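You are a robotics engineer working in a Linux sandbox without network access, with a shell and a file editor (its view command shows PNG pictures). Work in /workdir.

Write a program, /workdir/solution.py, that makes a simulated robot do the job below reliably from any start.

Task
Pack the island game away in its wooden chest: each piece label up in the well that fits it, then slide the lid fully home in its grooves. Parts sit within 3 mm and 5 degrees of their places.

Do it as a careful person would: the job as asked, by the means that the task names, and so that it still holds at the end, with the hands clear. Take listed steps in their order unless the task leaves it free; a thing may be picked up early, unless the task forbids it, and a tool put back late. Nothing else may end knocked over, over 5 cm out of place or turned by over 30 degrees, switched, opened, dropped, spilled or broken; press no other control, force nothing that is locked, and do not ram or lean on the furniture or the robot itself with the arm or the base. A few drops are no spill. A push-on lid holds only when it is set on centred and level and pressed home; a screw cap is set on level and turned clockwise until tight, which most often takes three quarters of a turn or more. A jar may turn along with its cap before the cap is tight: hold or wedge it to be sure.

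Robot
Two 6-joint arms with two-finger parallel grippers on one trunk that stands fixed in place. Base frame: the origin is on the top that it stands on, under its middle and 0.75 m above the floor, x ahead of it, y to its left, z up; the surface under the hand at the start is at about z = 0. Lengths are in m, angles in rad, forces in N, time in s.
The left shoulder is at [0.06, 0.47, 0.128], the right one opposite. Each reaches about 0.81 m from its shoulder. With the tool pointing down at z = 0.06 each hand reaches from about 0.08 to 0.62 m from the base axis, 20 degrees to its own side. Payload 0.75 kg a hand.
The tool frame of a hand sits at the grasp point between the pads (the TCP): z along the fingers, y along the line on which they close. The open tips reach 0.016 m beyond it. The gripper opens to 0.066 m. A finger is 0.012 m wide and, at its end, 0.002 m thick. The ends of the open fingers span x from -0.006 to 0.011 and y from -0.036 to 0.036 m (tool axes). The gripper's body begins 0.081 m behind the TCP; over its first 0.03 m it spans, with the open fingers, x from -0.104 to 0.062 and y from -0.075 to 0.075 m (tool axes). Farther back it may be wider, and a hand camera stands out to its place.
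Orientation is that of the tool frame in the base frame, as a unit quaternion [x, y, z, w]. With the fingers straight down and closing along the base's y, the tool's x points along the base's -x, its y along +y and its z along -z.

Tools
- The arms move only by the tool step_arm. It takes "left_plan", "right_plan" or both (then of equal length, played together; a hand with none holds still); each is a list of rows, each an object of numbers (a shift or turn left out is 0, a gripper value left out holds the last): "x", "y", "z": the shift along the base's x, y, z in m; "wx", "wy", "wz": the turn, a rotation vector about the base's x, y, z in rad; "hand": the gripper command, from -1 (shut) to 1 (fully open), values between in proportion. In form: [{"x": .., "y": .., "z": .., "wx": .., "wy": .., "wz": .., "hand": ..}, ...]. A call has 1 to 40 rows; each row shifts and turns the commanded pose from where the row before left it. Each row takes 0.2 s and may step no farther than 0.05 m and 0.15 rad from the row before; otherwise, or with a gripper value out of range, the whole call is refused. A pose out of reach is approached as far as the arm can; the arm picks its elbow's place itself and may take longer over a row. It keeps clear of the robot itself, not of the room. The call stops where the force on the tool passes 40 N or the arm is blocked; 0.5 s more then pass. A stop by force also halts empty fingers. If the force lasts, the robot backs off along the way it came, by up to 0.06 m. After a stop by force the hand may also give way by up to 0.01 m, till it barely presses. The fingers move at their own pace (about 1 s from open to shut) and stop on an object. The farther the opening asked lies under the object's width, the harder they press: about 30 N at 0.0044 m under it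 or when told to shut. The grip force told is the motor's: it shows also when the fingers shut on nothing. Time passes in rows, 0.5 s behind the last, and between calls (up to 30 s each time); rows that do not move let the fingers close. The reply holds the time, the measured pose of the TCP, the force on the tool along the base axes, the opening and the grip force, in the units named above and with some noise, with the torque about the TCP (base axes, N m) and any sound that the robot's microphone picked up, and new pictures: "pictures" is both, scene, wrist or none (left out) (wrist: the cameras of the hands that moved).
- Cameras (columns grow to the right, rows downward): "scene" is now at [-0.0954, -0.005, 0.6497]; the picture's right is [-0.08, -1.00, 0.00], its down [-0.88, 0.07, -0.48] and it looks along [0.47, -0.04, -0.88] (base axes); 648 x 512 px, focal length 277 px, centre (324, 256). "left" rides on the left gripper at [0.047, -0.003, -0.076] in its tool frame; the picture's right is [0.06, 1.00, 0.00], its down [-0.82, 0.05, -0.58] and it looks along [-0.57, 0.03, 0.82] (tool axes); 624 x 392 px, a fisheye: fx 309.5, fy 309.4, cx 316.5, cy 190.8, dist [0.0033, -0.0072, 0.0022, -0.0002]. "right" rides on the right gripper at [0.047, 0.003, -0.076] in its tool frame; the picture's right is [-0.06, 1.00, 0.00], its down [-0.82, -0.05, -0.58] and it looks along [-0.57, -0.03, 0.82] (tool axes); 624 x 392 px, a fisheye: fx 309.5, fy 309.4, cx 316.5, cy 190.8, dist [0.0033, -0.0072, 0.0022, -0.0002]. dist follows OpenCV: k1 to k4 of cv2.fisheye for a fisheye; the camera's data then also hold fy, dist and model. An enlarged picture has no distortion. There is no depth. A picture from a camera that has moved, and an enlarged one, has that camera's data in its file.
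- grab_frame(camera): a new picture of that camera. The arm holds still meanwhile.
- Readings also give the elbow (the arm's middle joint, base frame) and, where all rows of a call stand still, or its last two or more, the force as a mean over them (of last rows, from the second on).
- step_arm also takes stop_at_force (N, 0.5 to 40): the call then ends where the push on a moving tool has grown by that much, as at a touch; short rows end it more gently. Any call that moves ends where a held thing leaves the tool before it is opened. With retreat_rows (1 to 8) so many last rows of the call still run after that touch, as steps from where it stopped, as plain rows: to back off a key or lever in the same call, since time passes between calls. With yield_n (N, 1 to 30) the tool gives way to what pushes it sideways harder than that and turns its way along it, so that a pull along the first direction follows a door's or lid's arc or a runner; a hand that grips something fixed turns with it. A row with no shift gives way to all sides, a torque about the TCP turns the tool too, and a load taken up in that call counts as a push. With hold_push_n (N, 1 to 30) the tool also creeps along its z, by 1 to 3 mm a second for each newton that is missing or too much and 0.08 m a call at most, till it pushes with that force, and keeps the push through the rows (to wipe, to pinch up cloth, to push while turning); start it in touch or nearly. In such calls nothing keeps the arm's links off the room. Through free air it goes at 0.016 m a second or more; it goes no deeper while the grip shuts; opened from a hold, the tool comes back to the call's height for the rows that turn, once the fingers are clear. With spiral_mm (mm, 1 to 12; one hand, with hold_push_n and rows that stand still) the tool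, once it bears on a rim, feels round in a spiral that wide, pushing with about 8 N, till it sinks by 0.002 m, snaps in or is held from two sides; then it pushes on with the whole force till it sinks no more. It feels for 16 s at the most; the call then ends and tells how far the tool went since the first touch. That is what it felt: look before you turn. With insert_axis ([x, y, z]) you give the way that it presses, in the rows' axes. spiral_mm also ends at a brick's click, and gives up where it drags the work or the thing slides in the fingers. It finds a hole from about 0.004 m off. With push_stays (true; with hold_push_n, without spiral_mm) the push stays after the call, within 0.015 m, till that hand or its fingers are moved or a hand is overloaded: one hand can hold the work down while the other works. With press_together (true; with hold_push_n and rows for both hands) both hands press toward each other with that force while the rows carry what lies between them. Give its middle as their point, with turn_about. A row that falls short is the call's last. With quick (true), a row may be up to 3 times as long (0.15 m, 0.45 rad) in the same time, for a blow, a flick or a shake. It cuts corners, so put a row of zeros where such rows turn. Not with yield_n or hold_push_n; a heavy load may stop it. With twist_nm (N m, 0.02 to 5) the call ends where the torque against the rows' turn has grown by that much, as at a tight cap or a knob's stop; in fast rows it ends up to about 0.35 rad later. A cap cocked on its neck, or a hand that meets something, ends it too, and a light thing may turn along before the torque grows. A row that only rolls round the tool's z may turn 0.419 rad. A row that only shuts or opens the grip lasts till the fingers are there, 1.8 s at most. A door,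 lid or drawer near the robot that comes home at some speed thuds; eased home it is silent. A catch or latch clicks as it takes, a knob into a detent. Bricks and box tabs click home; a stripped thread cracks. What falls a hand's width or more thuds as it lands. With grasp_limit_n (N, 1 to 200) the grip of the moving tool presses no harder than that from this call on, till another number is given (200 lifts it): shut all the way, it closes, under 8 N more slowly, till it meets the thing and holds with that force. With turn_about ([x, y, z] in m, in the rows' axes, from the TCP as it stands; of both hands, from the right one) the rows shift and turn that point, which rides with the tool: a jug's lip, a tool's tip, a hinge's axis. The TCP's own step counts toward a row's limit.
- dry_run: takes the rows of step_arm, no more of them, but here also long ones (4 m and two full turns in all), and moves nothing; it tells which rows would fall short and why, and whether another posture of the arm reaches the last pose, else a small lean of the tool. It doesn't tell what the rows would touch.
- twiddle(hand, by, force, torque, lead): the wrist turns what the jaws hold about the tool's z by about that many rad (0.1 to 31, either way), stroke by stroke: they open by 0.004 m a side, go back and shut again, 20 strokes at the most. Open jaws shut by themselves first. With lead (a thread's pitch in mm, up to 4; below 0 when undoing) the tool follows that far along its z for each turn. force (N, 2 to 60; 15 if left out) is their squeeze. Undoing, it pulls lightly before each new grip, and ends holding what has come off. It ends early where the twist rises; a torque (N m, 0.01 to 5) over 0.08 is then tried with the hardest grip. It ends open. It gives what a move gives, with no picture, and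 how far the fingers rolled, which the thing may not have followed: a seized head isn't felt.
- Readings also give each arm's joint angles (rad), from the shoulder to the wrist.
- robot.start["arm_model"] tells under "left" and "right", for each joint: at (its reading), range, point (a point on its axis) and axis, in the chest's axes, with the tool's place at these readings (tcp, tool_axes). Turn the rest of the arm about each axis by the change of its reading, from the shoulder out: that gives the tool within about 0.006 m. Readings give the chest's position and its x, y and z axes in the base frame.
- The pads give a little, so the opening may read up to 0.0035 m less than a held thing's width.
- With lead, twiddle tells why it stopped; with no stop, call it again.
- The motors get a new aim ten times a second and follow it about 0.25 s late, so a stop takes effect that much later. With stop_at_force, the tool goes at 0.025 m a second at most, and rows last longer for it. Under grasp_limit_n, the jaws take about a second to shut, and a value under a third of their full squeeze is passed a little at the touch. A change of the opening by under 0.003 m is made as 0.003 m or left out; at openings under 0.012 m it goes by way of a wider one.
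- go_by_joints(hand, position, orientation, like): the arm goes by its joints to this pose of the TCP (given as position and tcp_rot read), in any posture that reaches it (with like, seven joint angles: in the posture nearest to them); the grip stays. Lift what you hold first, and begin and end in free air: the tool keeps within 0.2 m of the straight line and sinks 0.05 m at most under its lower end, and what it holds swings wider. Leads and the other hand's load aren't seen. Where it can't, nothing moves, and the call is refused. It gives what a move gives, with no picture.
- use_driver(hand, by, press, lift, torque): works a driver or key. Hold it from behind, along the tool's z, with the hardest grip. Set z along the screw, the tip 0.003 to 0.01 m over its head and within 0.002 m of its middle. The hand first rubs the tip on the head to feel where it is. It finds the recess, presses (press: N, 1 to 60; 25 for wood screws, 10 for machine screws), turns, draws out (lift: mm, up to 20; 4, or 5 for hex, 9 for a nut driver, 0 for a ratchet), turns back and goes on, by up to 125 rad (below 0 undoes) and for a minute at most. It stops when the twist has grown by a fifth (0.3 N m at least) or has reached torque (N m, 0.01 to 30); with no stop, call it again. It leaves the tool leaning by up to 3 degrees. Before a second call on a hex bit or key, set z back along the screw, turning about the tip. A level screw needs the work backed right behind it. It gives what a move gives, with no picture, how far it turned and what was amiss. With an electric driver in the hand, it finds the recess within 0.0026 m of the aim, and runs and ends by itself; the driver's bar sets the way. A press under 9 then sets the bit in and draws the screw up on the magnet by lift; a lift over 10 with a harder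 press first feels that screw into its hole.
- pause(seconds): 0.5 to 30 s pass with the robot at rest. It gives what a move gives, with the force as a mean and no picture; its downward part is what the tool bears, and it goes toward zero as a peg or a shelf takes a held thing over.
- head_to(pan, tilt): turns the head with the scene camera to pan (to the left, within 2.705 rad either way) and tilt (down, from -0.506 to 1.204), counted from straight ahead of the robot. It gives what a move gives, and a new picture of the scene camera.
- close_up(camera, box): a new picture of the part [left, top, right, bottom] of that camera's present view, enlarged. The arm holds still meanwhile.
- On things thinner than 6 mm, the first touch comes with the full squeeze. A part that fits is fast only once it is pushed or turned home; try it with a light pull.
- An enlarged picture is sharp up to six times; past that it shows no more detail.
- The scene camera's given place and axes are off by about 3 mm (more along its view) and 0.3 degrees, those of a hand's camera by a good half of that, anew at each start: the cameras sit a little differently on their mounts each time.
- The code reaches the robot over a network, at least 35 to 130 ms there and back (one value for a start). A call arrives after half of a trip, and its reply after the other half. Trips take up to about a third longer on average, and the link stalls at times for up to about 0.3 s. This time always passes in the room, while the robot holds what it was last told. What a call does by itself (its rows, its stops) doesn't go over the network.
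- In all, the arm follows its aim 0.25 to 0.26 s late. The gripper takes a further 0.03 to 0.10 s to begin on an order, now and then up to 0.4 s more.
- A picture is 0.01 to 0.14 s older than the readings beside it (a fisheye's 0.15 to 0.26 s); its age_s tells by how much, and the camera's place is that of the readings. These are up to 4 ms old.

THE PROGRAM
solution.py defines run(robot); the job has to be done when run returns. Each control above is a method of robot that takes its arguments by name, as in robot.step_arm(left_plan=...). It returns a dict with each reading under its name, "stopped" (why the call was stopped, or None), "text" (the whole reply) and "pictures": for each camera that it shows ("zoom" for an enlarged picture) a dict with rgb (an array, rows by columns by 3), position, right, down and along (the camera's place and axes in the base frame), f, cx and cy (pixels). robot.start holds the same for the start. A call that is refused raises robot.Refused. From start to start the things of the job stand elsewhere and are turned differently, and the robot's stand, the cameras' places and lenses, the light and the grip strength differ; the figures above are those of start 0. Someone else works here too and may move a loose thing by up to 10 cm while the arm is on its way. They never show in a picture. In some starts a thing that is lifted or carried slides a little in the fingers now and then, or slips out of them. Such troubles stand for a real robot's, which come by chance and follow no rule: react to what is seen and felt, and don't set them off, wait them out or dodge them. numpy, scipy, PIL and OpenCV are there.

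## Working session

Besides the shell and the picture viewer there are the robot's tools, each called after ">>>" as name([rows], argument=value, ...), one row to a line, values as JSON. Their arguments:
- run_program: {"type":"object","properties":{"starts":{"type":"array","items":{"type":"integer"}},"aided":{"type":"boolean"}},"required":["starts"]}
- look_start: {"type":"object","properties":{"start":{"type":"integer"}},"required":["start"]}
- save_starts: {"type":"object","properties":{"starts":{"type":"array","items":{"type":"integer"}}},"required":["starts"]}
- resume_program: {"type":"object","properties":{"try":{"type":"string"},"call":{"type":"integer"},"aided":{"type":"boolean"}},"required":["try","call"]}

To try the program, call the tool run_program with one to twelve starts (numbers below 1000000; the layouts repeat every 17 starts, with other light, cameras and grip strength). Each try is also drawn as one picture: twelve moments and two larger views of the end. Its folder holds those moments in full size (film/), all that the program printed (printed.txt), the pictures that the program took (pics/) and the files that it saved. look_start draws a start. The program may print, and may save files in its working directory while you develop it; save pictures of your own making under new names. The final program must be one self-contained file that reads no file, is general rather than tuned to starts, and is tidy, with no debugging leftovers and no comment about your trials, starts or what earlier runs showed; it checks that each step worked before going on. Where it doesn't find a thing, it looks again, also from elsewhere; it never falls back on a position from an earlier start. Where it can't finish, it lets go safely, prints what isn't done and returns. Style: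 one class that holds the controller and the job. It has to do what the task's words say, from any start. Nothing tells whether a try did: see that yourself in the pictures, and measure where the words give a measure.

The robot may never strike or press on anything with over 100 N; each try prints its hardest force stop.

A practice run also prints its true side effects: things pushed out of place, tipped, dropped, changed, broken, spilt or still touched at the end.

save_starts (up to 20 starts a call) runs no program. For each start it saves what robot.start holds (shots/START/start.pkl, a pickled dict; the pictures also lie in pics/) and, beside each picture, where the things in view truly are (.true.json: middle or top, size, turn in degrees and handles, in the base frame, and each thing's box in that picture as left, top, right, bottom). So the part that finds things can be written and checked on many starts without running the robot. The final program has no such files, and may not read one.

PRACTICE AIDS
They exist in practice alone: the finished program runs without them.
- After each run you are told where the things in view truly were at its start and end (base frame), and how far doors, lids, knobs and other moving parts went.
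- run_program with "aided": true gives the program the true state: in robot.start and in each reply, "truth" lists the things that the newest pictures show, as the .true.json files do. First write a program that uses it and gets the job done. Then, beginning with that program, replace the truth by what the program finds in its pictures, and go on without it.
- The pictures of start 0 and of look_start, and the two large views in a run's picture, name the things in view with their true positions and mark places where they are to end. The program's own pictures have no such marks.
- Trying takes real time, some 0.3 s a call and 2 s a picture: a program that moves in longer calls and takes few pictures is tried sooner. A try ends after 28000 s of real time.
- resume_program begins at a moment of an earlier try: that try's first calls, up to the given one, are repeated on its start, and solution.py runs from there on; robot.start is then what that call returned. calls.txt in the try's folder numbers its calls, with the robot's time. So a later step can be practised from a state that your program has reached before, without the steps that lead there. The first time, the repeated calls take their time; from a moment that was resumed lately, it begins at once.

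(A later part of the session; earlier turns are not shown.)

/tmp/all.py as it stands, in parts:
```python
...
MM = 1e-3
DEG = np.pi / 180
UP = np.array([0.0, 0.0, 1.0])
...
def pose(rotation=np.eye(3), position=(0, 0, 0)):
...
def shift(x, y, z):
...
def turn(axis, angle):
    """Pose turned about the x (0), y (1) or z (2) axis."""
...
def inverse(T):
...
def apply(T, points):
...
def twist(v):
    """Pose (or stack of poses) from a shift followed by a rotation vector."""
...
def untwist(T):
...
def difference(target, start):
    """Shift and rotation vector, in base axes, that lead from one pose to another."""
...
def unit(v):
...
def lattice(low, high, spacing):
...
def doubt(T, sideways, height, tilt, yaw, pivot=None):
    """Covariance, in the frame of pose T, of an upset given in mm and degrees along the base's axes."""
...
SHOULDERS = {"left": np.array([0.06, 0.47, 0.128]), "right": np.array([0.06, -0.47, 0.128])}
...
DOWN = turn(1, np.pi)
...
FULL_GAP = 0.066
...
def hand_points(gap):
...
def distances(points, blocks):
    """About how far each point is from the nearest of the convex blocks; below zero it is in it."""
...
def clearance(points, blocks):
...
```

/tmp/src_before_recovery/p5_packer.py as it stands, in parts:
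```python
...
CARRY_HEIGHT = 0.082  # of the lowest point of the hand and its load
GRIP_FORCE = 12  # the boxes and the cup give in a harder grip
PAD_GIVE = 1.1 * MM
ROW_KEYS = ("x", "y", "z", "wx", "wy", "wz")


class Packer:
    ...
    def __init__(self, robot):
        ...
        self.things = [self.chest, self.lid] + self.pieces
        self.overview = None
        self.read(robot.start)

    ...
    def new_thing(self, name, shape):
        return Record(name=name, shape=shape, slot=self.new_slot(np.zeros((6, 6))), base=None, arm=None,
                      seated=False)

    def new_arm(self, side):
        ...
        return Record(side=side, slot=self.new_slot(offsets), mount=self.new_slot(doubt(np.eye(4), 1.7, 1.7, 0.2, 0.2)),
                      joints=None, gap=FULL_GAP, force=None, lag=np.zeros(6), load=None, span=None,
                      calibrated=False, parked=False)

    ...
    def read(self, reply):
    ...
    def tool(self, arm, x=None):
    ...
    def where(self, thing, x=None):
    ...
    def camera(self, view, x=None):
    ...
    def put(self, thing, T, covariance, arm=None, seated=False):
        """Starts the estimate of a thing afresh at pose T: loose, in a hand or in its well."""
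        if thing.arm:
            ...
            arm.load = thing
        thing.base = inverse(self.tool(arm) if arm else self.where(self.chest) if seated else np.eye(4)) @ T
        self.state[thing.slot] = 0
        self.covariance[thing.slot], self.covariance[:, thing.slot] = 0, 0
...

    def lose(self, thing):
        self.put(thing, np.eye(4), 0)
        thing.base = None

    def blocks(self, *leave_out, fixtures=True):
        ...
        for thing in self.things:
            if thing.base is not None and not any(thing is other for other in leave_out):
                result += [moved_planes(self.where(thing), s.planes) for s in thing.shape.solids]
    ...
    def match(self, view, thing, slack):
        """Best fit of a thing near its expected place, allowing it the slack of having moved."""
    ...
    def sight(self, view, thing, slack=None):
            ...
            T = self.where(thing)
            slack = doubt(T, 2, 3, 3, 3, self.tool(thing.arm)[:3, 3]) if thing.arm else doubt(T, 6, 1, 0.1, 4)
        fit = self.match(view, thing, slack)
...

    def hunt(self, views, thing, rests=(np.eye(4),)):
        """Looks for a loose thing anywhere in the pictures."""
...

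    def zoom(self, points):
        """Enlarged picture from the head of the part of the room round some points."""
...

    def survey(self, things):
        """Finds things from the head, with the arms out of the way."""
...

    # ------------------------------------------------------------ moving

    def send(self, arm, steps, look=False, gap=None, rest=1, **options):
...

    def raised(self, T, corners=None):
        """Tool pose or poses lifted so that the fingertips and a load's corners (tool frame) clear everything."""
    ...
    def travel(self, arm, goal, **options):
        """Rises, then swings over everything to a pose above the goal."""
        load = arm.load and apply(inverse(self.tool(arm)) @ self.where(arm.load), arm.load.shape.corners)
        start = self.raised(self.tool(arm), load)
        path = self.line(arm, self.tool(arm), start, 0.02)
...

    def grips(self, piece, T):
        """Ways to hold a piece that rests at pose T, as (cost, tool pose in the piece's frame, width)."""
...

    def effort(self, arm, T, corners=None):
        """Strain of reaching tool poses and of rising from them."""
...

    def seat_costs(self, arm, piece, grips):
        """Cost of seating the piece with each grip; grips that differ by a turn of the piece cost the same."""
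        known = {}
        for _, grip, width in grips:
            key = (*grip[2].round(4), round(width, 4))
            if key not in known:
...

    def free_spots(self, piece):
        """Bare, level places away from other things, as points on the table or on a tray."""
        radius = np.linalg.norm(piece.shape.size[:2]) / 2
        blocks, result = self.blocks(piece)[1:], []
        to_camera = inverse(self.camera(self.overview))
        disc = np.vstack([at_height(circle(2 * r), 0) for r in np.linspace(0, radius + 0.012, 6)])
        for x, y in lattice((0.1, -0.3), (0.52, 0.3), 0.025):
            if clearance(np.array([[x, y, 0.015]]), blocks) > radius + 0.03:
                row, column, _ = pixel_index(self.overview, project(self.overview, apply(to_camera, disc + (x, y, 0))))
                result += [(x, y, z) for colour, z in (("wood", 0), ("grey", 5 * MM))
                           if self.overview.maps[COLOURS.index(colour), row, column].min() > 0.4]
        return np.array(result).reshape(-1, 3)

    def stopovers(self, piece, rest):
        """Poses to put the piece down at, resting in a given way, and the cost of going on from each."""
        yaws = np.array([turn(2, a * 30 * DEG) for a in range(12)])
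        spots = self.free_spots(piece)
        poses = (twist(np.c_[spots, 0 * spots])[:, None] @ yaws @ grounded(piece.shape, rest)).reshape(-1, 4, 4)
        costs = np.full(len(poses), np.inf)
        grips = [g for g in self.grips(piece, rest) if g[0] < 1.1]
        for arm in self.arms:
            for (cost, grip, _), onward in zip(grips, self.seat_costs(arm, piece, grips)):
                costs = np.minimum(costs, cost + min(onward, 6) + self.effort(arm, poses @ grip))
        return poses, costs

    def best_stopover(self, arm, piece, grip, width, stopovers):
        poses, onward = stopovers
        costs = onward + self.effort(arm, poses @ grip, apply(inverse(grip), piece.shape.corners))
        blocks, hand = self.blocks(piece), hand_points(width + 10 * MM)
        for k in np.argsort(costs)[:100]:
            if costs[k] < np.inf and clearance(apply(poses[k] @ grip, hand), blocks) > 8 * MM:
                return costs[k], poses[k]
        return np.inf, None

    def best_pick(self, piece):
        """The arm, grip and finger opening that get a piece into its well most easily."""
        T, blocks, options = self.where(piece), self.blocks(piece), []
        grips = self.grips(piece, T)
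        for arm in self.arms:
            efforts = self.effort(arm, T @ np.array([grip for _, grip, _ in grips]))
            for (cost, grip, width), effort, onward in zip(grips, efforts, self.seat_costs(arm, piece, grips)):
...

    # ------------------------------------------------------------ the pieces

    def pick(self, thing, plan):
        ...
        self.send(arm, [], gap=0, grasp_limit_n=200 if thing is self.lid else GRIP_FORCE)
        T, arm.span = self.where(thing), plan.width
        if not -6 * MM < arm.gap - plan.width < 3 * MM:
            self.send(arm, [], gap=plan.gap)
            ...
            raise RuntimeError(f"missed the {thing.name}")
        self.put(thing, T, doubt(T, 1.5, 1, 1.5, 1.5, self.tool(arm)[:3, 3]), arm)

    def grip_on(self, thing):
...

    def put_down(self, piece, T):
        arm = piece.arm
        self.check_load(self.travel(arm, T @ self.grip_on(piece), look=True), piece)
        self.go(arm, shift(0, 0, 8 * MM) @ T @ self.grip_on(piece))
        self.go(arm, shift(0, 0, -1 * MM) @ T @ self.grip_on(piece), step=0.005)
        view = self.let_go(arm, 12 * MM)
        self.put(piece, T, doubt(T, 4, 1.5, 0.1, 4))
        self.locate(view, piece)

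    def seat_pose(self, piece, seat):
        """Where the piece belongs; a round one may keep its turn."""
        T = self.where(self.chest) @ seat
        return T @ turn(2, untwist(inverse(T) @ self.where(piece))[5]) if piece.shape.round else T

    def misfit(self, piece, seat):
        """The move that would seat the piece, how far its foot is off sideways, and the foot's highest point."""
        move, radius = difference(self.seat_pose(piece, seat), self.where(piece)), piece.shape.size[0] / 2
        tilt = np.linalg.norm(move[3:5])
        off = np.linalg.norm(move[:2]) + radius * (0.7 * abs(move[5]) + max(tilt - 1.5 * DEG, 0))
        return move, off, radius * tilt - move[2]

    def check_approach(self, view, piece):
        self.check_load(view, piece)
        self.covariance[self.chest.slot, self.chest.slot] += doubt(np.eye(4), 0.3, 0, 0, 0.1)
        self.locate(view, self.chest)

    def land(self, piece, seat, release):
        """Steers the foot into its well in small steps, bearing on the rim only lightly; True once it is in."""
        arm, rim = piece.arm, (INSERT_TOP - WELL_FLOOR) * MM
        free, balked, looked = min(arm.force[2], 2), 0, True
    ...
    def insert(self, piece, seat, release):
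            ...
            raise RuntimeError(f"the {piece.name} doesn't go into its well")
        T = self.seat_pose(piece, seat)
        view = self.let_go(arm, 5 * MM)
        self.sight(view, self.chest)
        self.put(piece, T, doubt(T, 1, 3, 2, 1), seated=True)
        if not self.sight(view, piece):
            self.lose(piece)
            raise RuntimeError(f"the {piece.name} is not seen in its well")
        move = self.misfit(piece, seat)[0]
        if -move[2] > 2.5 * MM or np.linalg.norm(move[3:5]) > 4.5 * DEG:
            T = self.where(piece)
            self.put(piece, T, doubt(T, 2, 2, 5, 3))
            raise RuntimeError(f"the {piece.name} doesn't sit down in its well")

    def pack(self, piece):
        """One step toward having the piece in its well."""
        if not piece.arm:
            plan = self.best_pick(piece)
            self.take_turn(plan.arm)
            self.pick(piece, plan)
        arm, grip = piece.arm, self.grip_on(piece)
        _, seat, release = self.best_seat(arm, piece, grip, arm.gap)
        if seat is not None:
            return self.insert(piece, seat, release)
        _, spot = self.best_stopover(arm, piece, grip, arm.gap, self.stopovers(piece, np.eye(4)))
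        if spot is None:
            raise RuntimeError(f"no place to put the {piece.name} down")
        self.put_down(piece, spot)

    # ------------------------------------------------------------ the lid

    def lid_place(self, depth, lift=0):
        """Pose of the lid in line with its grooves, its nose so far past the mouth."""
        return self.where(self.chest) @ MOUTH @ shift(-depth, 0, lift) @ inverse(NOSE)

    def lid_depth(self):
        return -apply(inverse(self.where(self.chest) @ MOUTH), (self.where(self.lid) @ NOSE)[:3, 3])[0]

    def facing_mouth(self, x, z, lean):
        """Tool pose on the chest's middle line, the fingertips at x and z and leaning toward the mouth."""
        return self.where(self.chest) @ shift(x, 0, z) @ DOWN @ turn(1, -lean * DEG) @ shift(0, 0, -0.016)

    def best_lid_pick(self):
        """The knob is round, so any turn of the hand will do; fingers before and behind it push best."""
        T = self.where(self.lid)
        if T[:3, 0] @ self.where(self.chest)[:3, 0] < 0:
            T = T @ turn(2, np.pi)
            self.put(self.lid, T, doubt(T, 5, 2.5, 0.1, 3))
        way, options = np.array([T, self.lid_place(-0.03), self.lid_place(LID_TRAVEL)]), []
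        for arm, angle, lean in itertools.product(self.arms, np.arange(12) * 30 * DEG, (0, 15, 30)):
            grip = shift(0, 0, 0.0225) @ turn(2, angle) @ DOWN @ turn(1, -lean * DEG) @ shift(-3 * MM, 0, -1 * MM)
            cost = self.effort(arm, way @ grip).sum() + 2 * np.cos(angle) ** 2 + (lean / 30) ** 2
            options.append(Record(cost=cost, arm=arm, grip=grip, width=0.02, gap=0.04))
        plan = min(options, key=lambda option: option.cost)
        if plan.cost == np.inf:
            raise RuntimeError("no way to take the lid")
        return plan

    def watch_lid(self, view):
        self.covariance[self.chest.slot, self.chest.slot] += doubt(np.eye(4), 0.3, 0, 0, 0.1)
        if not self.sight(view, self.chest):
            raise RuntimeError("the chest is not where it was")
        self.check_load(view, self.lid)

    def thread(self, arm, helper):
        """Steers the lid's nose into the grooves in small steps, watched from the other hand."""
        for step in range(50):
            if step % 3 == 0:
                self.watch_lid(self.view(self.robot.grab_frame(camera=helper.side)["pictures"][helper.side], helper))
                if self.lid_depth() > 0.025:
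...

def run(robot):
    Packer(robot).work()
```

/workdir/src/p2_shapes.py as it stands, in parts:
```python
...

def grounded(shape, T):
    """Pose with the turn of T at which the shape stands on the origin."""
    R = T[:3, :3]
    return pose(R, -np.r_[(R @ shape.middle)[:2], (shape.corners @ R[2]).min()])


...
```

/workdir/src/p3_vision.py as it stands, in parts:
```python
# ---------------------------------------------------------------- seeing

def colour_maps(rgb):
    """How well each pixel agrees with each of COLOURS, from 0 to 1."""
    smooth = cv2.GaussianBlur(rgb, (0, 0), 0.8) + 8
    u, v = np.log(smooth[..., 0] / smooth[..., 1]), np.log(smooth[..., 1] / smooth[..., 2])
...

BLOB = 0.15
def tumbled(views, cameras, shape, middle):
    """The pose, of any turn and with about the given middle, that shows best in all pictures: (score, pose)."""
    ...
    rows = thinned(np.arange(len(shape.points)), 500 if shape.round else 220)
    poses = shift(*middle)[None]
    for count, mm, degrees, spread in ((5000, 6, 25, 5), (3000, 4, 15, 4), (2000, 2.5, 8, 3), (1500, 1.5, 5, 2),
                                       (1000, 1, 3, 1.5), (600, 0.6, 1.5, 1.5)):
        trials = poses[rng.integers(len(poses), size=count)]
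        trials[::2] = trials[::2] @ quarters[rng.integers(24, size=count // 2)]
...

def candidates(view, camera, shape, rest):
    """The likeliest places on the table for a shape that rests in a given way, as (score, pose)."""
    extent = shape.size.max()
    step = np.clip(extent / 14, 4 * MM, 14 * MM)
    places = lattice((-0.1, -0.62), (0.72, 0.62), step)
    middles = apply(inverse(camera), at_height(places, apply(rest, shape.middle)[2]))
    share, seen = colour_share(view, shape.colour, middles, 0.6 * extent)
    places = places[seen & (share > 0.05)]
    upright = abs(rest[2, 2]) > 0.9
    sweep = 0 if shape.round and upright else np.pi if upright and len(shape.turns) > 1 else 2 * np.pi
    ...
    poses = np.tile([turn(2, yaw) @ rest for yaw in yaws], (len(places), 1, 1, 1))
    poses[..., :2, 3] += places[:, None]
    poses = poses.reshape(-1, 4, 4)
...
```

```bash
cd /workdir && python3 - <<'E'
p='src/p3_vision.py'; s=open(p).read()
s=s.replace("/ BLOB)","/ 0.3)").replace("BLOB = 0.15\n","")
s=s.replace('''    poses = shift(*middle)[None]
    for count, mm, degrees, spread in ((5000, 6, 25, 5), (3000, 4, 15, 4), (2000, 2.5, 8, 3), (1500, 1.5, 5, 2),
                                       (1000, 1, 3, 1.5), (600, 0.6, 1.5, 1.5)):
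''','''    poses = shift(*middle)[None]
    for count, mm, degrees, spread in ((6000, 9, 25, 5), (3000, 5, 15, 4), (2000, 3, 8, 3), (1500, 1.5, 5, 2),
                                       (1000, 1, 3, 1.5), (600, 0.6, 1.5, 1.5)):
''')
open(p,'w').write(s)

p='src/p2_shapes.py'; s=open(p).read()
s=s.replace('''def grounded(shape, T):
    """Pose with the turn of T at which the shape stands on the origin."""
    R = T[:3, :3]
    return pose(R, -np.r_[(R @ shape.middle)[:2], (shape.corners @ R[2]).min()])
''','''def grounded(shape, up):
    """Pose at which the shape rests on the origin with one of its own directions pointing up."""
    x = np.array([1.0, 0, 0]) if abs(up[2]) > 0.9 else np.cross(up, UP)
    R = np.array([x, np.cross(up, x), up])
    return pose(R, -np.r_[(R @ shape.middle)[:2], (shape.corners @ up).min()])


def breadth(shape, axis):
    return np.ptp(shape.corners @ axis)
''')
open(p,'w').write(s)

p='src/p5_packer.py'; s=open(p).read()
def swap(old,new):
    global s
    assert s.count(old)==1,(s.count(old),old)
    s=s.replace(old,new)
def between(a,b,new):
    global s
    i=s.index(a); j=s.index(b,i); s=s[:i]+new+s[j:]

swap('''ROW_KEYS = ("x", "y", "z", "wx", "wy", "wz")
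''','''WIDEST = FULL_GAP - 8 * MM
LEANS = np.array([0, 10, 20, 30, 40, 50, -10, -20, -30, -40, -50]) * DEG
ROW_KEYS = ("x", "y", "z", "wx", "wy", "wz")


def grips(shape, T):
    """Ways to hold a piece that rests at pose T, as (cost, tool pose in the piece's frame, width)."""
    k = np.argmax(abs(T[2, :3]))
    up = np.eye(3)[k] * np.sign(T[2, k])
    if shape.round and k == 2:
        axes = [S[:3, 1] for S in shape.turns]
    elif shape.round:
        up = unit(T[2, :3] * (1, 1, 0))
        axes = [np.cross(up, UP), np.cross(UP, up)]
    else:
        axes = [sign * np.eye(3)[j] for j in range(3) if j != k for sign in (1, -1)]
    result = []
    for axis, lean in itertools.product(axes, LEANS):
        width = shape.size[0] if shape.round else breadth(shape, axis)
        if width < WIDEST:
            point = shape.middle + up * (breadth(shape, up) / 2 - (5 + 4.8 * abs(lean)) * MM)
            frame = pose(np.c_[np.cross(axis, -up), axis, -up], point)
            cost = 3.6 * lean ** 2 + (lean < 0) + width * 10
            result.append((cost, frame @ turn(1, -lean) @ shift(-4 * MM, 0, -8 * MM), width))
    return result


def next_rest(shape, grip):
    """How best to put a piece down with this grip, as (quarter turns still to make, its direction that is up)."""
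    options = [(0, UP), (2, -UP)]
    for angle in np.arange(0, 360, 15 if shape.round else 90) * DEG:
        side = turn(2, angle)[:3, 0]
        options.append((1 if breadth(shape, np.cross(side, UP)) < WIDEST else 2, side))
    options = [(turns, up) for turns, up in options if abs(up @ grip[:3, 1]) < 0.2 and up @ grip[:3, 2] < -0.55]
    return min(options, key=lambda option: option[0] + abs(option[1] @ grip[:3, 1]), default=(np.inf, UP))
''')
swap('''base=None, arm=None,
                      seated=False)''','''base=None, last=None,
                      arm=None, seated=False)''')
swap("load=None, span=None,","load=None, span=None, troubles=0,")
swap('''        """Starts the estimate of a thing afresh at pose T: loose, in a hand or in its well."""''','''        """Starts the estimate of a thing afresh at pose T (None: unknown): loose, in a hand or in its well."""''')
swap('''        thing.base = inverse(self.tool(arm) if arm else self.where(self.chest) if seated else np.eye(4)) @ T
''','''        thing.base = inverse(self.tool(arm) if arm else self.where(self.chest)) @ T if arm or seated else T
''')
swap('''    def lose(self, thing):
        self.put(thing, np.eye(4), 0)
        thing.base = None
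''','''    def known(self, thing):
        return thing.base is not None and (self.chest.base is not None or not thing.seated)

    def middle(self, thing):
        return apply(self.where(thing), thing.shape.middle)

    def lose(self, thing):
        """Forgets where a thing is, and notes where to look for it first."""
        if self.known(thing):
            thing.last = self.where(thing)
        self.put(thing, None, 0)
''')
swap("if thing.base is not None and not any(","if self.known(thing) and not any(")
swap("else doubt(T, 6, 1, 0.1, 4)","else doubt(T, 6, 0.1, 0.1, 4)")
between("    def hunt(self, views","    def zoom(",'''    def hunt(self, views, thing):
        """Looks for a loose thing that stands upright anywhere in the pictures."""
        shape, options = thing.shape, []
        self.lose(thing)
        others = FIXTURES_ONLY + self.blocks(fixtures=False)
        level, height, tilt = (0, 0.3, 0.1) if thing is self.chest else (6, 4, 2) if thing is self.lid else (2.5, 2.5, 0.1)
        for view in views:
            options += [(score, T, view) for score, T in candidates(view, self.camera(view), shape, level * MM)
                        if clearance(apply(T, shape.middle[None]), others) > 0]
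        best, best_merit = None, 0
        for _, T, view in sorted(options, key=lambda option: -option[0])[:5]:
            covariance = doubt(T, max(5, shape.size.max() / 20 / MM), height, tilt, 7)
            self.put(thing, T, covariance)
            fit = self.match(view, thing, 0)
            if convincing(fit) and fit.support * fit.contrast > best_merit:
                best, best_merit = (T, covariance, view), fit.support * fit.contrast
        self.put(thing, None, 0)
        if best:
            self.put(thing, *best[:2])
            self.sight(best[2], thing, 0)
        return bool(best)

    def identify(self, views, piece, low, high, needed):
        """Looks within a region for a piece that may lie any way up; so many pictures have to show it."""
        shape, cameras = piece.shape, [self.camera(view) for view in views]
        self.lose(piece)
        upright = [found for pair in zip(views, cameras) for found in candidates(*pair, shape, 10 * MM)]
        upright = [apply(T, shape.middle) for _, T in sorted(upright, key=lambda found: -found[0])]
        points = np.vstack(upright + [lattice((*low, 0.012), (*high, 0.07), 0.006)])
        room = distances(points, self.blocks())
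        possible = ((room > 0.15 * shape.size.min()) & (room < 0.6 * shape.size.max() + 0.01)
                    & (points[:, :2] >= low).all(1) & (points[:, :2] <= high).all(1))
        seeds = [*points[:len(upright)][possible[:len(upright)]][:2], *blobs(views, cameras, shape, points[possible])]
        _, T = max((tumbled(views, cameras, shape, seed) for seed in seeds), key=lambda found: found[0])
        self.put(piece, T, doubt(T, 4, 5, 4, 4))
        showing_it = [view for view in views if convincing(self.match(view, piece, 0))]
        if len(showing_it) < needed or clearance(self.middle(piece)[None], self.blocks(piece)) < 0:
            self.put(piece, None, 0)
            return False
        for view in showing_it:
            self.sight(view, piece, 0)
        return True

'''.replace("FIXTURES_ONLY + self.blocks(fixtures=False)","self.blocks()"))
between("    def survey(self","    # ------------------------------------------------------------ moving",'''    def close_look(self, place, radius):
        return self.zoom(lattice(place - (radius, radius, 0.03), place + (radius, radius, 0.03), 1))

    def tiles(self):
        return [self.close_look(np.array([x, y, 0.03]), 0.23) for x in (0.14, 0.5) for y in (0.36, 0, -0.36)]

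    def survey(self, things):
        """Finds upright things from the head, with the arms out of the way."""
        for arm in self.arms:
            self.park(arm)
        for pan, tilt in ((0, 1.0), (0.25, 1.1), (-0.25, 0.9)):
            reply = self.robot.head_to(pan=pan, tilt=tilt)
            self.read(reply)
            self.overview = self.view(reply["pictures"]["scene"])
            self.covariance[self.head_slot, self.head_slot] += doubt(np.eye(4), 0.5, 0.5, 0.1, 0.1)
            tiles = self.tiles()
            for thing in things:
                if not (thing is self.chest and self.hunt([self.overview], thing)):
                    self.hunt(tiles, thing)
            things = [thing for thing in things if not self.known(thing)]
            if not things:
                return

    def look_round(self, place):
        """Pictures of a place: from up to three sides with the nearer hand, and from the head."""
        arm = min(self.arms, key=lambda arm: np.linalg.norm(place - SHOULDERS[arm.side]))
        self.take_turn(arm)
        x, y, _ = place - SHOULDERS[arm.side]
        views, blocks = [], self.blocks()
        for angle in np.arctan2(y, x) + np.array([-120, 0, 120]) * DEG:
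            for lean, back in itertools.product((0, 15, 30, -15), (0.07, 0.04, 0.01)):
                T = shift(*place[:2], 0.03) @ turn(2, angle) @ turn(1, -lean * DEG) @ shift(-back, 0, 0.1) @ DOWN
                T = self.raised(T)
                if self.effort(arm, T) < 1.5 and clearance(apply(T, hand_points(FULL_GAP)), blocks) > 0.02:
                    views.append(self.travel(arm, T, gap=FULL_GAP, look=True))
                    break
        self.park(arm)
        return views + [self.close_look(place, 0.15)]

    def find(self, piece):
        """Looks for a lost piece round the place where it was last, then over the whole table."""
        place = None if piece.last is None else np.r_[apply(piece.last, piece.shape.middle)[:2], 0.03]
        for _ in range(3):
            views = [] if place is None else self.look_round(place)
            if views and self.identify(views, piece, place[:2] - 0.18, place[:2] + 0.18, min(len(views), 2)):
                if np.linalg.norm(self.middle(piece)[:2] - place[:2]) < 0.05:
                    return
            else:
                self.survey([piece])
                if not self.known(piece) and not self.identify(self.tiles(), piece, *TABLE, 1):
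                    piece.last = None
                    raise RuntimeError(f"the {piece.name} is not to be seen")
            place = np.r_[self.middle(piece)[:2], 0.03]
            self.lose(piece)
        raise RuntimeError(f"the {piece.name} is not seen clearly")

    def locate(self, view, thing):
        """Confirms a loose thing's place from a hand's picture; a step can't go on if it has moved far."""
        before = self.middle(thing)
        if not self.sight(view, thing):
            self.hunt([view], thing)
            raise RuntimeError(f"the {thing.name} is not where it was")
        if np.linalg.norm((self.middle(thing) - before)[:2]) > 20 * MM:
            raise RuntimeError(f"the {thing.name} has moved")

''')
between("    def grips(self","    def effort(","")
swap("def seat_costs(self, arm, piece, grips):","def seat_costs(self, arm, piece, options):")
swap("        for _, grip, width in grips:\n            key","        for _, grip, width in options:\n            key")
between("    def free_spots(","    # ------------------------------------------------------------ the pieces",'''    def free_spots(self, piece):
        """Bare, level places away from other things, as points on the table or on a tray."""
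        radius = np.linalg.norm(piece.shape.size[:2]) / 2
        to_camera = inverse(self.camera(self.overview))
        disc = np.vstack([at_height(circle(2 * r), 0) for r in np.linspace(0, radius + 0.012, 6)])
        places, result = at_height(lattice((0.1, -0.4), (0.52, 0.4), 0.025), 0.015), []
        for x, y, _ in places[distances(places, self.blocks(piece)[1:]) > radius + 0.03]:
            row, column, _ = pixel_index(self.overview, project(self.overview, apply(to_camera, disc + (x, y, 0))))
            result += [(x, y, z) for colour, z in (("wood", 0), ("grey", 5 * MM))
                       if self.overview.maps[COLOURS.index(colour), row, column].min() > 0.4]
        return np.array(result).reshape(-1, 3)

    def stopovers(self, piece, up):
        """Poses to put the piece down at, with one of its directions up, and the cost of going on from each."""
        yaws = np.array([turn(2, a * 30 * DEG) for a in range(12)])
        spots, rest = self.free_spots(piece), grounded(piece.shape, up)
        poses = (twist(np.c_[spots, 0 * spots])[:, None] @ yaws @ rest).reshape(-1, 4, 4)
        costs = np.full(len(poses), np.inf)
        options = [option for option in grips(piece.shape, rest) if option[0] < 1.1 or up[2] < 0.9]
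        for arm in self.arms:
            for (cost, grip, _), seating in zip(options, self.seat_costs(arm, piece, options)):
                onward = min(seating, 6 + 10 * next_rest(piece.shape, grip)[0])
                costs = np.minimum(costs, cost + onward + self.effort(arm, poses @ grip))
        return poses, costs

    def best_stopover(self, arm, piece, grip, width, known):
        """Best place to put the piece down with this grip, as (cost, pose); known keeps what was worked out."""
        turns, up = next_rest(piece.shape, grip)
        if turns == np.inf:
            return np.inf, None
        if tuple(up) not in known:
            known[tuple(up)] = self.stopovers(piece, up)
        poses, onward = known[tuple(up)]
        costs = 10 * turns + onward + self.effort(arm, poses @ grip, apply(inverse(grip), piece.shape.corners))
        blocks, hand = self.blocks(piece), hand_points(width + 12 * MM)
        for k in np.argsort(costs)[:100]:
            points = apply(poses[k] @ grip, hand)
            if costs[k] < np.inf and points[:, 2].min() > 2 * MM and clearance(points, blocks[1:]) > 8 * MM:
                return costs[k], poses[k]
        return np.inf, None

    def best_pick(self, piece):
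        """The arm, grip and finger opening that get a piece into its well most easily."""
        T, blocks, plans = self.where(piece), self.blocks(piece), []
        options = grips(piece.shape, T)
        for arm in self.arms:
            for (cost, grip, width), onward in zip(options, self.seat_costs(arm, piece, options)):
                cost += self.effort(arm, T @ grip, apply(inverse(grip), piece.shape.corners))
                if cost == np.inf:
                    continue
                gaps = [min(width + spare * MM, FULL_GAP) for spare in (16, 10, 6)]
                rooms = [clearance(apply(T @ grip, hand_points(gap)), blocks) for gap in gaps]
                k = np.argmax(np.minimum(rooms, 4 * MM) - 0.7 * MM * np.arange(3))
                if rooms[k] > 0:
                    plans.append(Record(cost=cost + 0.2 * max(8 - rooms[k] / MM, 0), onward=onward, arm=arm, grip=grip,
                                        width=width, gap=gaps[k], turns=next_rest(piece.shape, grip)[0]))
        if plans and min(plan.onward for plan in plans) == np.inf:
            plans, known = sorted(plans, key=lambda plan: plan.cost + 10 * plan.turns), {}
            for plan in plans[:24]:
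                plan.onward = self.best_stopover(plan.arm, piece, plan.grip, plan.width, known)[0]
        plans = [plan for plan in plans if plan.onward < np.inf]
        if not plans:
            self.lose(piece)
            raise RuntimeError(f"no way to take the {piece.name}")
        return min(plans, key=lambda plan: plan.cost + plan.onward)

''')
swap('''        T, arm.span = self.where(thing), plan.width
''','''        T, arm.span, arm.troubles = self.where(thing), plan.width, 0
''')
between("    def put_down(","    def seat_pose(",'''    def put_down(self, piece, T):
        arm = piece.arm
        self.check_load(self.travel(arm, T @ self.grip_on(piece), look=True), piece)
        self.go(arm, shift(0, 0, 8 * MM) @ T @ self.grip_on(piece))
        self.go(arm, shift(0, 0, -1 * MM) @ T @ self.grip_on(piece), step=0.005)
        view = self.let_go(arm, 12 * MM)
        self.put(piece, T, doubt(T, 4, 1.5, 0.1, 4))
        self.locate(view, piece)

    def set_down(self, arm):
        """Lowers a load by feel, however it hangs in the fingers: the lid where it lay, a piece on a free spot."""
        thing = arm.load
        if thing is self.lid:
            options = [self.lid_home_on_tray]
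        else:
            level = pose(self.tool(arm)[:3, :3])
            options = [shift(*spot) @ turn(2, angle * DEG) @ level
                       for spot in self.free_spots(thing) for angle in (0, 45, -45)]
        if options:
            self.travel(arm, min(options, key=lambda T: self.effort(arm, shift(0, 0, 0.03) @ T) + np.linalg.norm(T[:2, 3] - self.tool(arm)[:2, 3])))
        free = arm.force[2]
        for _ in range(40):
            if self.tool(arm)[2, 3] < 0.024 or arm.force[2] > free + 5:
                break
            self.nudge(arm, np.r_[-4 * MM * UP, 0, 0, 0], np.zeros(3))
        self.let_go(arm, 15 * MM)
        self.lose(thing)

'''.replace("self.lid_home_on_tray","thing.last @ self.grip_on(thing)"))
between("        self.sight(view, self.chest)\n        self.put(piece, T, doubt(T, 1, 3, 2, 1), seated=True)","    # ------------------------------------------------------------ the lid",'''        self.sight(view, self.chest)
        self.confirm_seated(view, piece)

    def sits(self, piece):
        """Whether the piece's top is where it is when the piece stands on the floor of its well."""
        T, corners = inverse(self.where(self.chest) @ piece.shape.seat) @ self.where(piece), piece.shape.corners
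        top = apply(T, corners[corners[:, 2] > 0])
        return (T[2, 2] > np.cos(8 * DEG) and top[:, 2].max() < piece.shape.size[2] + 3 * MM
                and np.linalg.norm(top.mean(0)[:2]) < 2.5 * MM)

    def confirm_seated(self, view, piece):
        T = self.where(self.chest) @ piece.shape.seat
        self.put(piece, T, doubt(T, 0.6, 0.5, 0.5, 0.7), seated=True)
        if not (self.sight(view, piece, doubt(T, 1, 3, 2, 1)) and self.sits(piece)):
            self.lose(piece)
            raise RuntimeError(f"the {piece.name} is not seen sitting in its well")

    def pack(self, piece):
        """One step toward having the piece in its well."""
        if not self.known(piece):
            self.find(piece)
        if not piece.arm:
            if self.sits(piece):
                T = self.where(self.chest) @ piece.shape.seat
                return self.put(piece, T, doubt(T, 0.6, 0.5, 0.5, 0.7), seated=True)
            plan = self.best_pick(piece)
            self.take_turn(plan.arm)
            self.pick(piece, plan)
        arm, grip = piece.arm, self.grip_on(piece)
        _, seat, release = self.best_seat(arm, piece, grip, arm.gap)
        if seat is not None:
            return self.insert(piece, seat, release)
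        _, spot = self.best_stopover(arm, piece, grip, arm.gap, {})
        if spot is None:
            raise RuntimeError(f"no place to put the {piece.name} down")
        self.put_down(piece, spot)

    def review(self):
        """Checks from the head that what was packed still sits in its well."""
        view = self.look_at_chest()
        for piece in self.pieces:
            if piece.seated:
                self.attempt(self.confirm_seated, view, piece)

    def look_at_chest(self):
        for arm in self.arms:
            self.park(arm)
        view = self.close_look(self.middle(self.chest), 0.14)
        self.locate(view, self.chest)
        return view

''')
swap('''        T = self.seat_pose(piece, seat)
        view = self.let_go(arm, 5 * MM)''','''        view = self.let_go(arm, 5 * MM)''')
between("    # ------------------------------------------------------------ the lid","def run(robot)",'''    # ------------------------------------------------------------ the lid

    def lid_place(self, depth, lift=0):
        """Pose of the lid in line with its grooves, its nose so far past the mouth."""
        return self.where(self.chest) @ MOUTH @ shift(-depth, 0, lift) @ inverse(NOSE)

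    def lid_depth(self):
        """How far the lid's nose is past the mouth; very far below zero unless it lies in line with the grooves."""
        x, y, z = (inverse(self.where(self.chest) @ MOUTH) @ self.where(self.lid) @ NOSE)[:3, 3]
        return -x if abs(y) < 0.012 and abs(z) < 0.009 else min(-x, -0.03)

    def facing_mouth(self, x, z, lean):
        """Tool pose on the chest's middle line, with the fingertips at x and z and leaning toward the mouth."""
        return self.where(self.chest) @ shift(x, 0, z) @ DOWN @ turn(1, -lean * DEG) @ shift(0, 0, -0.016)

    def find_lid(self):
        """Looks for the lid in the grooves if it was last there, then over the whole table."""
        view, T = self.look_at_chest(), self.lid.last
        if T is not None and T[2, 3] > 0.045:
            self.put(self.lid, T, doubt(T, 8, 2, 2, 2))
            if self.sight(view, self.lid, 0) and self.lid_depth() > 0:
                return
        self.survey([self.lid])
        if not self.known(self.lid):
            raise RuntimeError("the lid is not to be seen")

    def best_lid_pick(self):
        """The knob is round, so any turn of the hand will do; fingers before and behind it push best."""
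        T = self.where(self.lid)
        if T[:3, 0] @ self.where(self.chest)[:3, 0] < 0:
            T = T @ turn(2, np.pi)
            self.put(self.lid, T, doubt(T, 5, 3, 1, 3))
        way = np.array([T, self.lid_place(max(self.lid_depth(), -RUN_UP)), self.lid_place(LID_TRAVEL)])
        blocks, hand, plans = self.blocks(self.lid), hand_points(0.04), []
        for arm, angle, lean in itertools.product(self.arms, np.arange(12) * 30 * DEG, (0, 15, 30)):
            grip = shift(0, 0, 0.0225) @ turn(2, angle) @ DOWN @ turn(1, -lean * DEG) @ shift(-3 * MM, 0, -1 * MM)
            cost = self.effort(arm, way @ grip).sum() + 2 * np.cos(angle) ** 2 + (lean / 30) ** 2
            if cost < np.inf and clearance(apply(T @ grip, hand), blocks) > 0:
                plans.append(Record(cost=cost, arm=arm, grip=grip, width=0.02, gap=0.04))
        if not plans:
            raise RuntimeError("no way to take the lid")
        return min(plans, key=lambda plan: plan.cost)

    def watch_lid(self, view):
        self.covariance[self.chest.slot, self.chest.slot] += doubt(np.eye(4), 0.3, 0, 0, 0.1)
        if not self.sight(view, self.chest):
            raise RuntimeError("the chest is not where it was")
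        self.check_load(view, self.lid)

    def thread(self, arm, helper):
        """Steers the lid's nose into the grooves in small steps, watched from the other hand.

        The straight run-up takes the play out of the joints, and no step goes backward.
        """
        self.check_load(self.travel(arm, self.lid_place(-RUN_UP) @ self.grip_on(self.lid), look=True), self.lid)
        view = self.travel(helper, self.facing_mouth(-0.01, 0.125, 35), gap=FULL_GAP, look=True)
        self.locate(view, self.chest)
        self.check_load(view, self.lid)
        self.go(arm, *(self.lid_place(depth, 2 * MM) @ self.grip_on(self.lid) for depth in (-RUN_UP, -0.026)), step=0.008)
        chest = self.middle(self.chest)
        for step in range(45):
            if step % 3 == 0:
                self.watch_lid(self.view(self.robot.grab_frame(camera=helper.side)["pictures"][helper.side], helper))
                if self.lid_depth() > THREADED + 5 * MM:
                    return
                if np.linalg.norm(self.middle(self.chest) - chest) > 8 * MM:
                    break
            nose = self.where(self.lid) @ NOSE
            depth = -apply(inverse(self.where(self.chest) @ MOUTH), nose[:3, 3])[0]
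            move = difference(self.lid_place(depth, np.interp(depth / MM, (3, 12), (2.5, 0.3)) * MM) @ NOSE, nose)
            off = np.linalg.norm(move[:3] * (0.6, 0.6, 1)) + 0.08 * abs(move[3:] @ nose[:3, 0])
            ahead = 3.5 * MM if off < 1.6 * MM or depth > 2 * MM else np.clip(-depth - 3 * MM, 0, 3.5 * MM)
            self.say('  thread depth %.1f off %.1f' % (depth / MM, off / MM), 'e', untwist(inverse(self.where(self.chest) @ MOUTH) @ nose) * np.r_[[1e3] * 3, [1 / DEG] * 3], 'F', arm.force)
            move[:3] = np.clip(0.7 * move[:3], -2 * MM, 2 * MM) - ahead * self.where(self.chest)[:3, 0]
            self.nudge(arm, move * (1, 1, 1, 0.5, 0.5, 0.5), nose[:3, 3])
        raise RuntimeError("the lid doesn't enter its grooves")

    def slide(self, arm, helper):
        """Pushes the lid along till it goes no farther, with the other hand's fingers behind the chest."""
        lean = min((45, 35, 55, 25), key=lambda lean: self.effort(helper, self.facing_mouth(-0.125, 0.048, lean)).round())
        self.travel(helper, self.facing_mouth(-0.125, 0.048, lean), gap=FULL_GAP)
        self.go(helper, self.facing_mouth(-0.125, 0.048, lean), self.facing_mouth(-0.114, 0.048, lean), step=0.01)
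        for _ in range(12):
            depth = self.lid_depth()
            goal = self.lid_place(min(depth + 0.04, LID_TRAVEL + 5 * MM), 0.3 * MM)
            self.go(arm, goal @ self.grip_on(self.lid), step=0.008)
            self.watch_lid(self.close_look((self.middle(self.chest) + self.middle(self.lid)) / 2, 0.24 - 0.45 * depth))
            self.say('  slide', 'e', untwist(inverse(self.where(self.chest) @ MOUTH) @ self.where(self.lid) @ NOSE) * np.r_[[1e3] * 3, [1 / DEG] * 3], 'F', arm.force, 'helper', helper.force)
            if depth > LID_TRAVEL - 1.5 * MM and self.lid_depth() < depth + 0.5 * MM:
                break
        self.go(arm, shift(*3 * MM * self.where(self.chest)[:3, 0]) @ self.tool(arm))
        self.let_go(arm, 0.02)
        self.go(helper, self.facing_mouth(-0.13, 0.048, lean))

    def close_lid(self):
        """One attempt to take the lid, thread it, slide it home and see that it is there."""
        if not self.known(self.lid):
            self.find_lid()
        if not self.lid.arm:
            plan = self.best_lid_pick()
            self.take_turn(plan.arm)
            self.pick(self.lid, plan)
        arm = self.lid.arm
        helper = next(other for other in self.arms if other is not arm)
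        if self.lid_depth() < THREADED:
            self.thread(arm, helper)
        self.slide(arm, helper)
        view, T = self.look_at_chest(), self.lid_place(self.lid_depth())
        self.put(self.lid, T, doubt(T, 3, 0.3, 0.2, 0.5))
        if not self.sight(view, self.lid):
            self.lose(self.lid)
            raise RuntimeError("the lid is not seen in its grooves")
        if self.lid_depth() < LID_TRAVEL - 2 * MM:
            raise RuntimeError("the lid is not home")
        self.closed = True

    # ------------------------------------------------------------ the whole job

    def attempt(self, step, *arguments):
        """Runs a step with the chest's place known, and regroups if it goes wrong."""
        try:
            if not self.known(self.chest):
                self.survey([self.chest])
            if not self.known(self.chest):
                raise RuntimeError("the chest is not to be seen")
            step(*arguments)
        except (RuntimeError, self.robot.Refused) as trouble:
            print(trouble)
            for arm in self.arms:
                self.safely(self.regroup, arm)

    def safely(self, step, arm):
        try:
            step(arm)
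        except (RuntimeError, self.robot.Refused) as trouble:
            print(trouble)

    def lid_engaged(self, arm):
        return arm.load is self.lid and self.known(self.chest) and self.lid_depth() > -0.01

    def regroup(self, arm):
        """Notes a lost load and gets the hand clear; a grip that gives trouble again is given up."""
        if arm.parked:
            return
        self.send(arm, [], rest=4)
        if arm.load and arm.gap < arm.span - 7 * MM:
            self.lose(arm.load)
        arm.troubles += 1
        if arm.load and arm.troubles > 2:
            self.release(arm)
        elif not self.lid_engaged(arm):
            self.go(arm, self.raised(self.tool(arm), self.load_corners(arm)))
        elif self.lid_depth() < THREADED:
            self.go(arm, shift(*0.045 * self.where(self.chest)[:3, 0]) @ self.tool(arm), step=0.008)

    def release(self, arm):
        if self.lid_engaged(arm) and self.lid_depth() > THREADED:
            self.let_go(arm, 0.02)
            self.lose(self.lid)
        elif arm.load:
            if self.lid_engaged(arm):
                self.go(arm, shift(*0.045 * self.where(self.chest)[:3, 0]) @ self.tool(arm), step=0.008)
            self.set_down(arm)

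    def packed(self):
        return all(piece.seated for piece in self.pieces)

    def work(self):
        self.safely(self.survey, self.things)
        for _ in range(3):
            for piece in self.pieces:
                for _ in range(9):
                    if not piece.seated:
                        self.attempt(self.pack, piece)
                if piece.arm:
                    self.safely(self.release, piece.arm)
            self.attempt(self.review)
            if self.packed():
                break
        for _ in range(7):
            if self.packed() and not self.closed:
                self.attempt(self.close_lid)
        for arm in self.arms:
            self.safely(self.release, arm)
        for arm in self.arms:
            self.safely(self.park, arm)
        undone = [f"the {piece.name} is not in its well" for piece in self.pieces if not piece.seated]
        undone += ["the lid is not home"] * (not self.closed)
        print("Not done: " + "; ".join(undone) if undone else "The game is packed and the lid is home.")


''')
swap('''        load = arm.load and apply(inverse(self.tool(arm)) @ self.where(arm.load), arm.load.shape.corners)
''','''        load = self.load_corners(arm)
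''')
swap('''    def raised(self, T, corners=None):''','''    def load_corners(self, arm):
        return arm.load and apply(inverse(self.grip_on(arm.load)), arm.load.shape.corners)

    def raised(self, T, corners=None):''')
swap("        self.overview = None\n","        self.overview, self.closed = None, False\n")
swap('''        self.put(thing, T, doubt(T, 1.5, 1, 1.5, 1.5, self.tool(arm)[:3, 3]), arm)
''','''        thing.last = T
        self.put(thing, T, doubt(T, 1.5, 1, 1.5, 1.5, self.tool(arm)[:3, 3]), arm)
''')
swap("GRIP_FORCE = 12 ","RUN_UP, THREADED = 0.045, 0.018  # the lid's nose before the mouth, and surely in the grooves\nGRIP_FORCE = 12 ")
open(p,'w').write(s)
p='src/p3_vision.py'; s=open(p).read()
between("def candidates(","    extent =",'''def candidates(view, camera, shape, level):
    """The likeliest places on the table for a shape that stands upright at some level, as (score, pose)."""
''')
swap("lattice((-0.1, -0.62), (0.72, 0.62), step)","lattice(*TABLE, step)")
swap("apply(rest, shape.middle)[2]","level + shape.middle[2]")
between("    upright = abs(rest","    poses[..., :2, 3] +=",'''    yaws = np.arange(0, 1e-6 if shape.round else 2 * np.pi / len(shape.turns), min(3.2 * step / extent, 15 * DEG))
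    poses = np.tile([shift(0, 0, level) @ turn(2, yaw) for yaw in yaws], (len(places), 1, 1, 1))
''')
swap("# ---------------------------------------------------------------- seeing\n","# ---------------------------------------------------------------- seeing\n\nTABLE = (-0.1, -0.62), (0.72, 0.62)  # corners of the part that is searched\n\n")
open(p,'w').write(s)
E
./build.sh; cat > work/t10.py <<'E'
exec(open('/workdir/work/cases.py').read())
C=load_cases(); ims=[]
for k in [int(a) for a in sys.argv[1:]]:
    p,piece,place,views,t,centre=open_case(C[k][1]); t0=time.time()
    p.lid.shape=lid_shape(); p.chest.shape=chest_shape()
    for a in p.arms: a.load=None
    ok=p.identify(views,piece,place[:2]-0.18,place[:2]+0.18,2)
    if not ok: print(k,piece.name,'NOT FOUND'); continue
    T=p.where(piece); fits=[p.match(v,piece,0) for v in views]
    e=apply(p.where(p.chest),p.chest.shape.middle)-pickle.loads(C[k][1])[4]['wooden game chest']['centre']
    print(k,piece.name[:5],'err',((p.middle(piece)-t['centre']-e)*1e3).round(0),'tilt %.0f true %d'%(np.arccos(T[2,2])/DEG,t['tilt']),['%.2f/%.2f%s'%(f.support,f.contrast,'B'*f.blank) if f else '-' for f in fits],'%.0fs'%(time.time()-t0),end=' ')
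    try:
        if p.sits(piece): print('sits'); continue
        p.overview=views[-1]; p.free_spots=lambda piece: at_height(lattice((0.25,0.18),(0.42,0.33),0.03),0.005)
        t0=time.time(); plan=p.best_pick(piece); print(plan.arm.side,'w%.0f gap%.0f cost %.1f onward %.1f turns %s %.0fs'%(plan.width*1e3,plan.gap*1e3,plan.cost,plan.onward,plan.turns,time.time()-t0),flush=True)
    except RuntimeError as e: print(e,flush=True)
E
(python3 work/t10.py 0 1 2 3 4 5 6 7 8 9 10 11 > /tmp/o1 2>&1 &  python3 work/t10.py 12 13 14 15 16 17 18 19 20 21 22 23 > /tmp/o2 2>&1; wait; cat /tmp/o1 /tmp/o2)
```

```text
1484 solution.py
0 ship  err [ 1.  2. -1.] tilt 97 true 89 ['0.67/0.55', '0.61/0.54', '0.72/0.65', '0.54/0.61'] 20s left w36 gap52 cost 0.6 onward 18.3 turns 1 0s
Traceback (most recent call last):
  File "/workdir/work/t10.py", line 11, in <module>
    print(k,piece.name[:5],'err',((p.middle(piece)-t['centre']-e)*1e3).round(0),'tilt %.0f true %d'%(np.arccos(T[2,2])/DEG,t['tilt']),['%.2f/%.2f%s'%(f.support,f.contrast,'B'*f.blank) if f else '-' for f in fits],'%.0fs'%(time.time()-t0),end=' ')
                                                                                                                                                                           ~~~^~~~~~~~
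TypeError: can't multiply sequence by non-int of type 'numpy.bool'
Traceback (most recent call last):
  File "/workdir/work/t10.py", line 11, in <module>
    print(k,piece.name[:5],'err',((p.middle(piece)-t['centre']-e)*1e3).round(0),'tilt %.0f true %d'%(np.arccos(T[2,2])/DEG,t['tilt']),['%.2f/%.2f%s'%(f.support,f.contrast,'B'*f.blank) if f else '-' for f in fits],'%.0fs'%(time.time()-t0),end=' ')
                                                                                                                                                                           ~~~^~~~~~~~
TypeError: can't multiply sequence by non-int of type 'numpy.bool'
```

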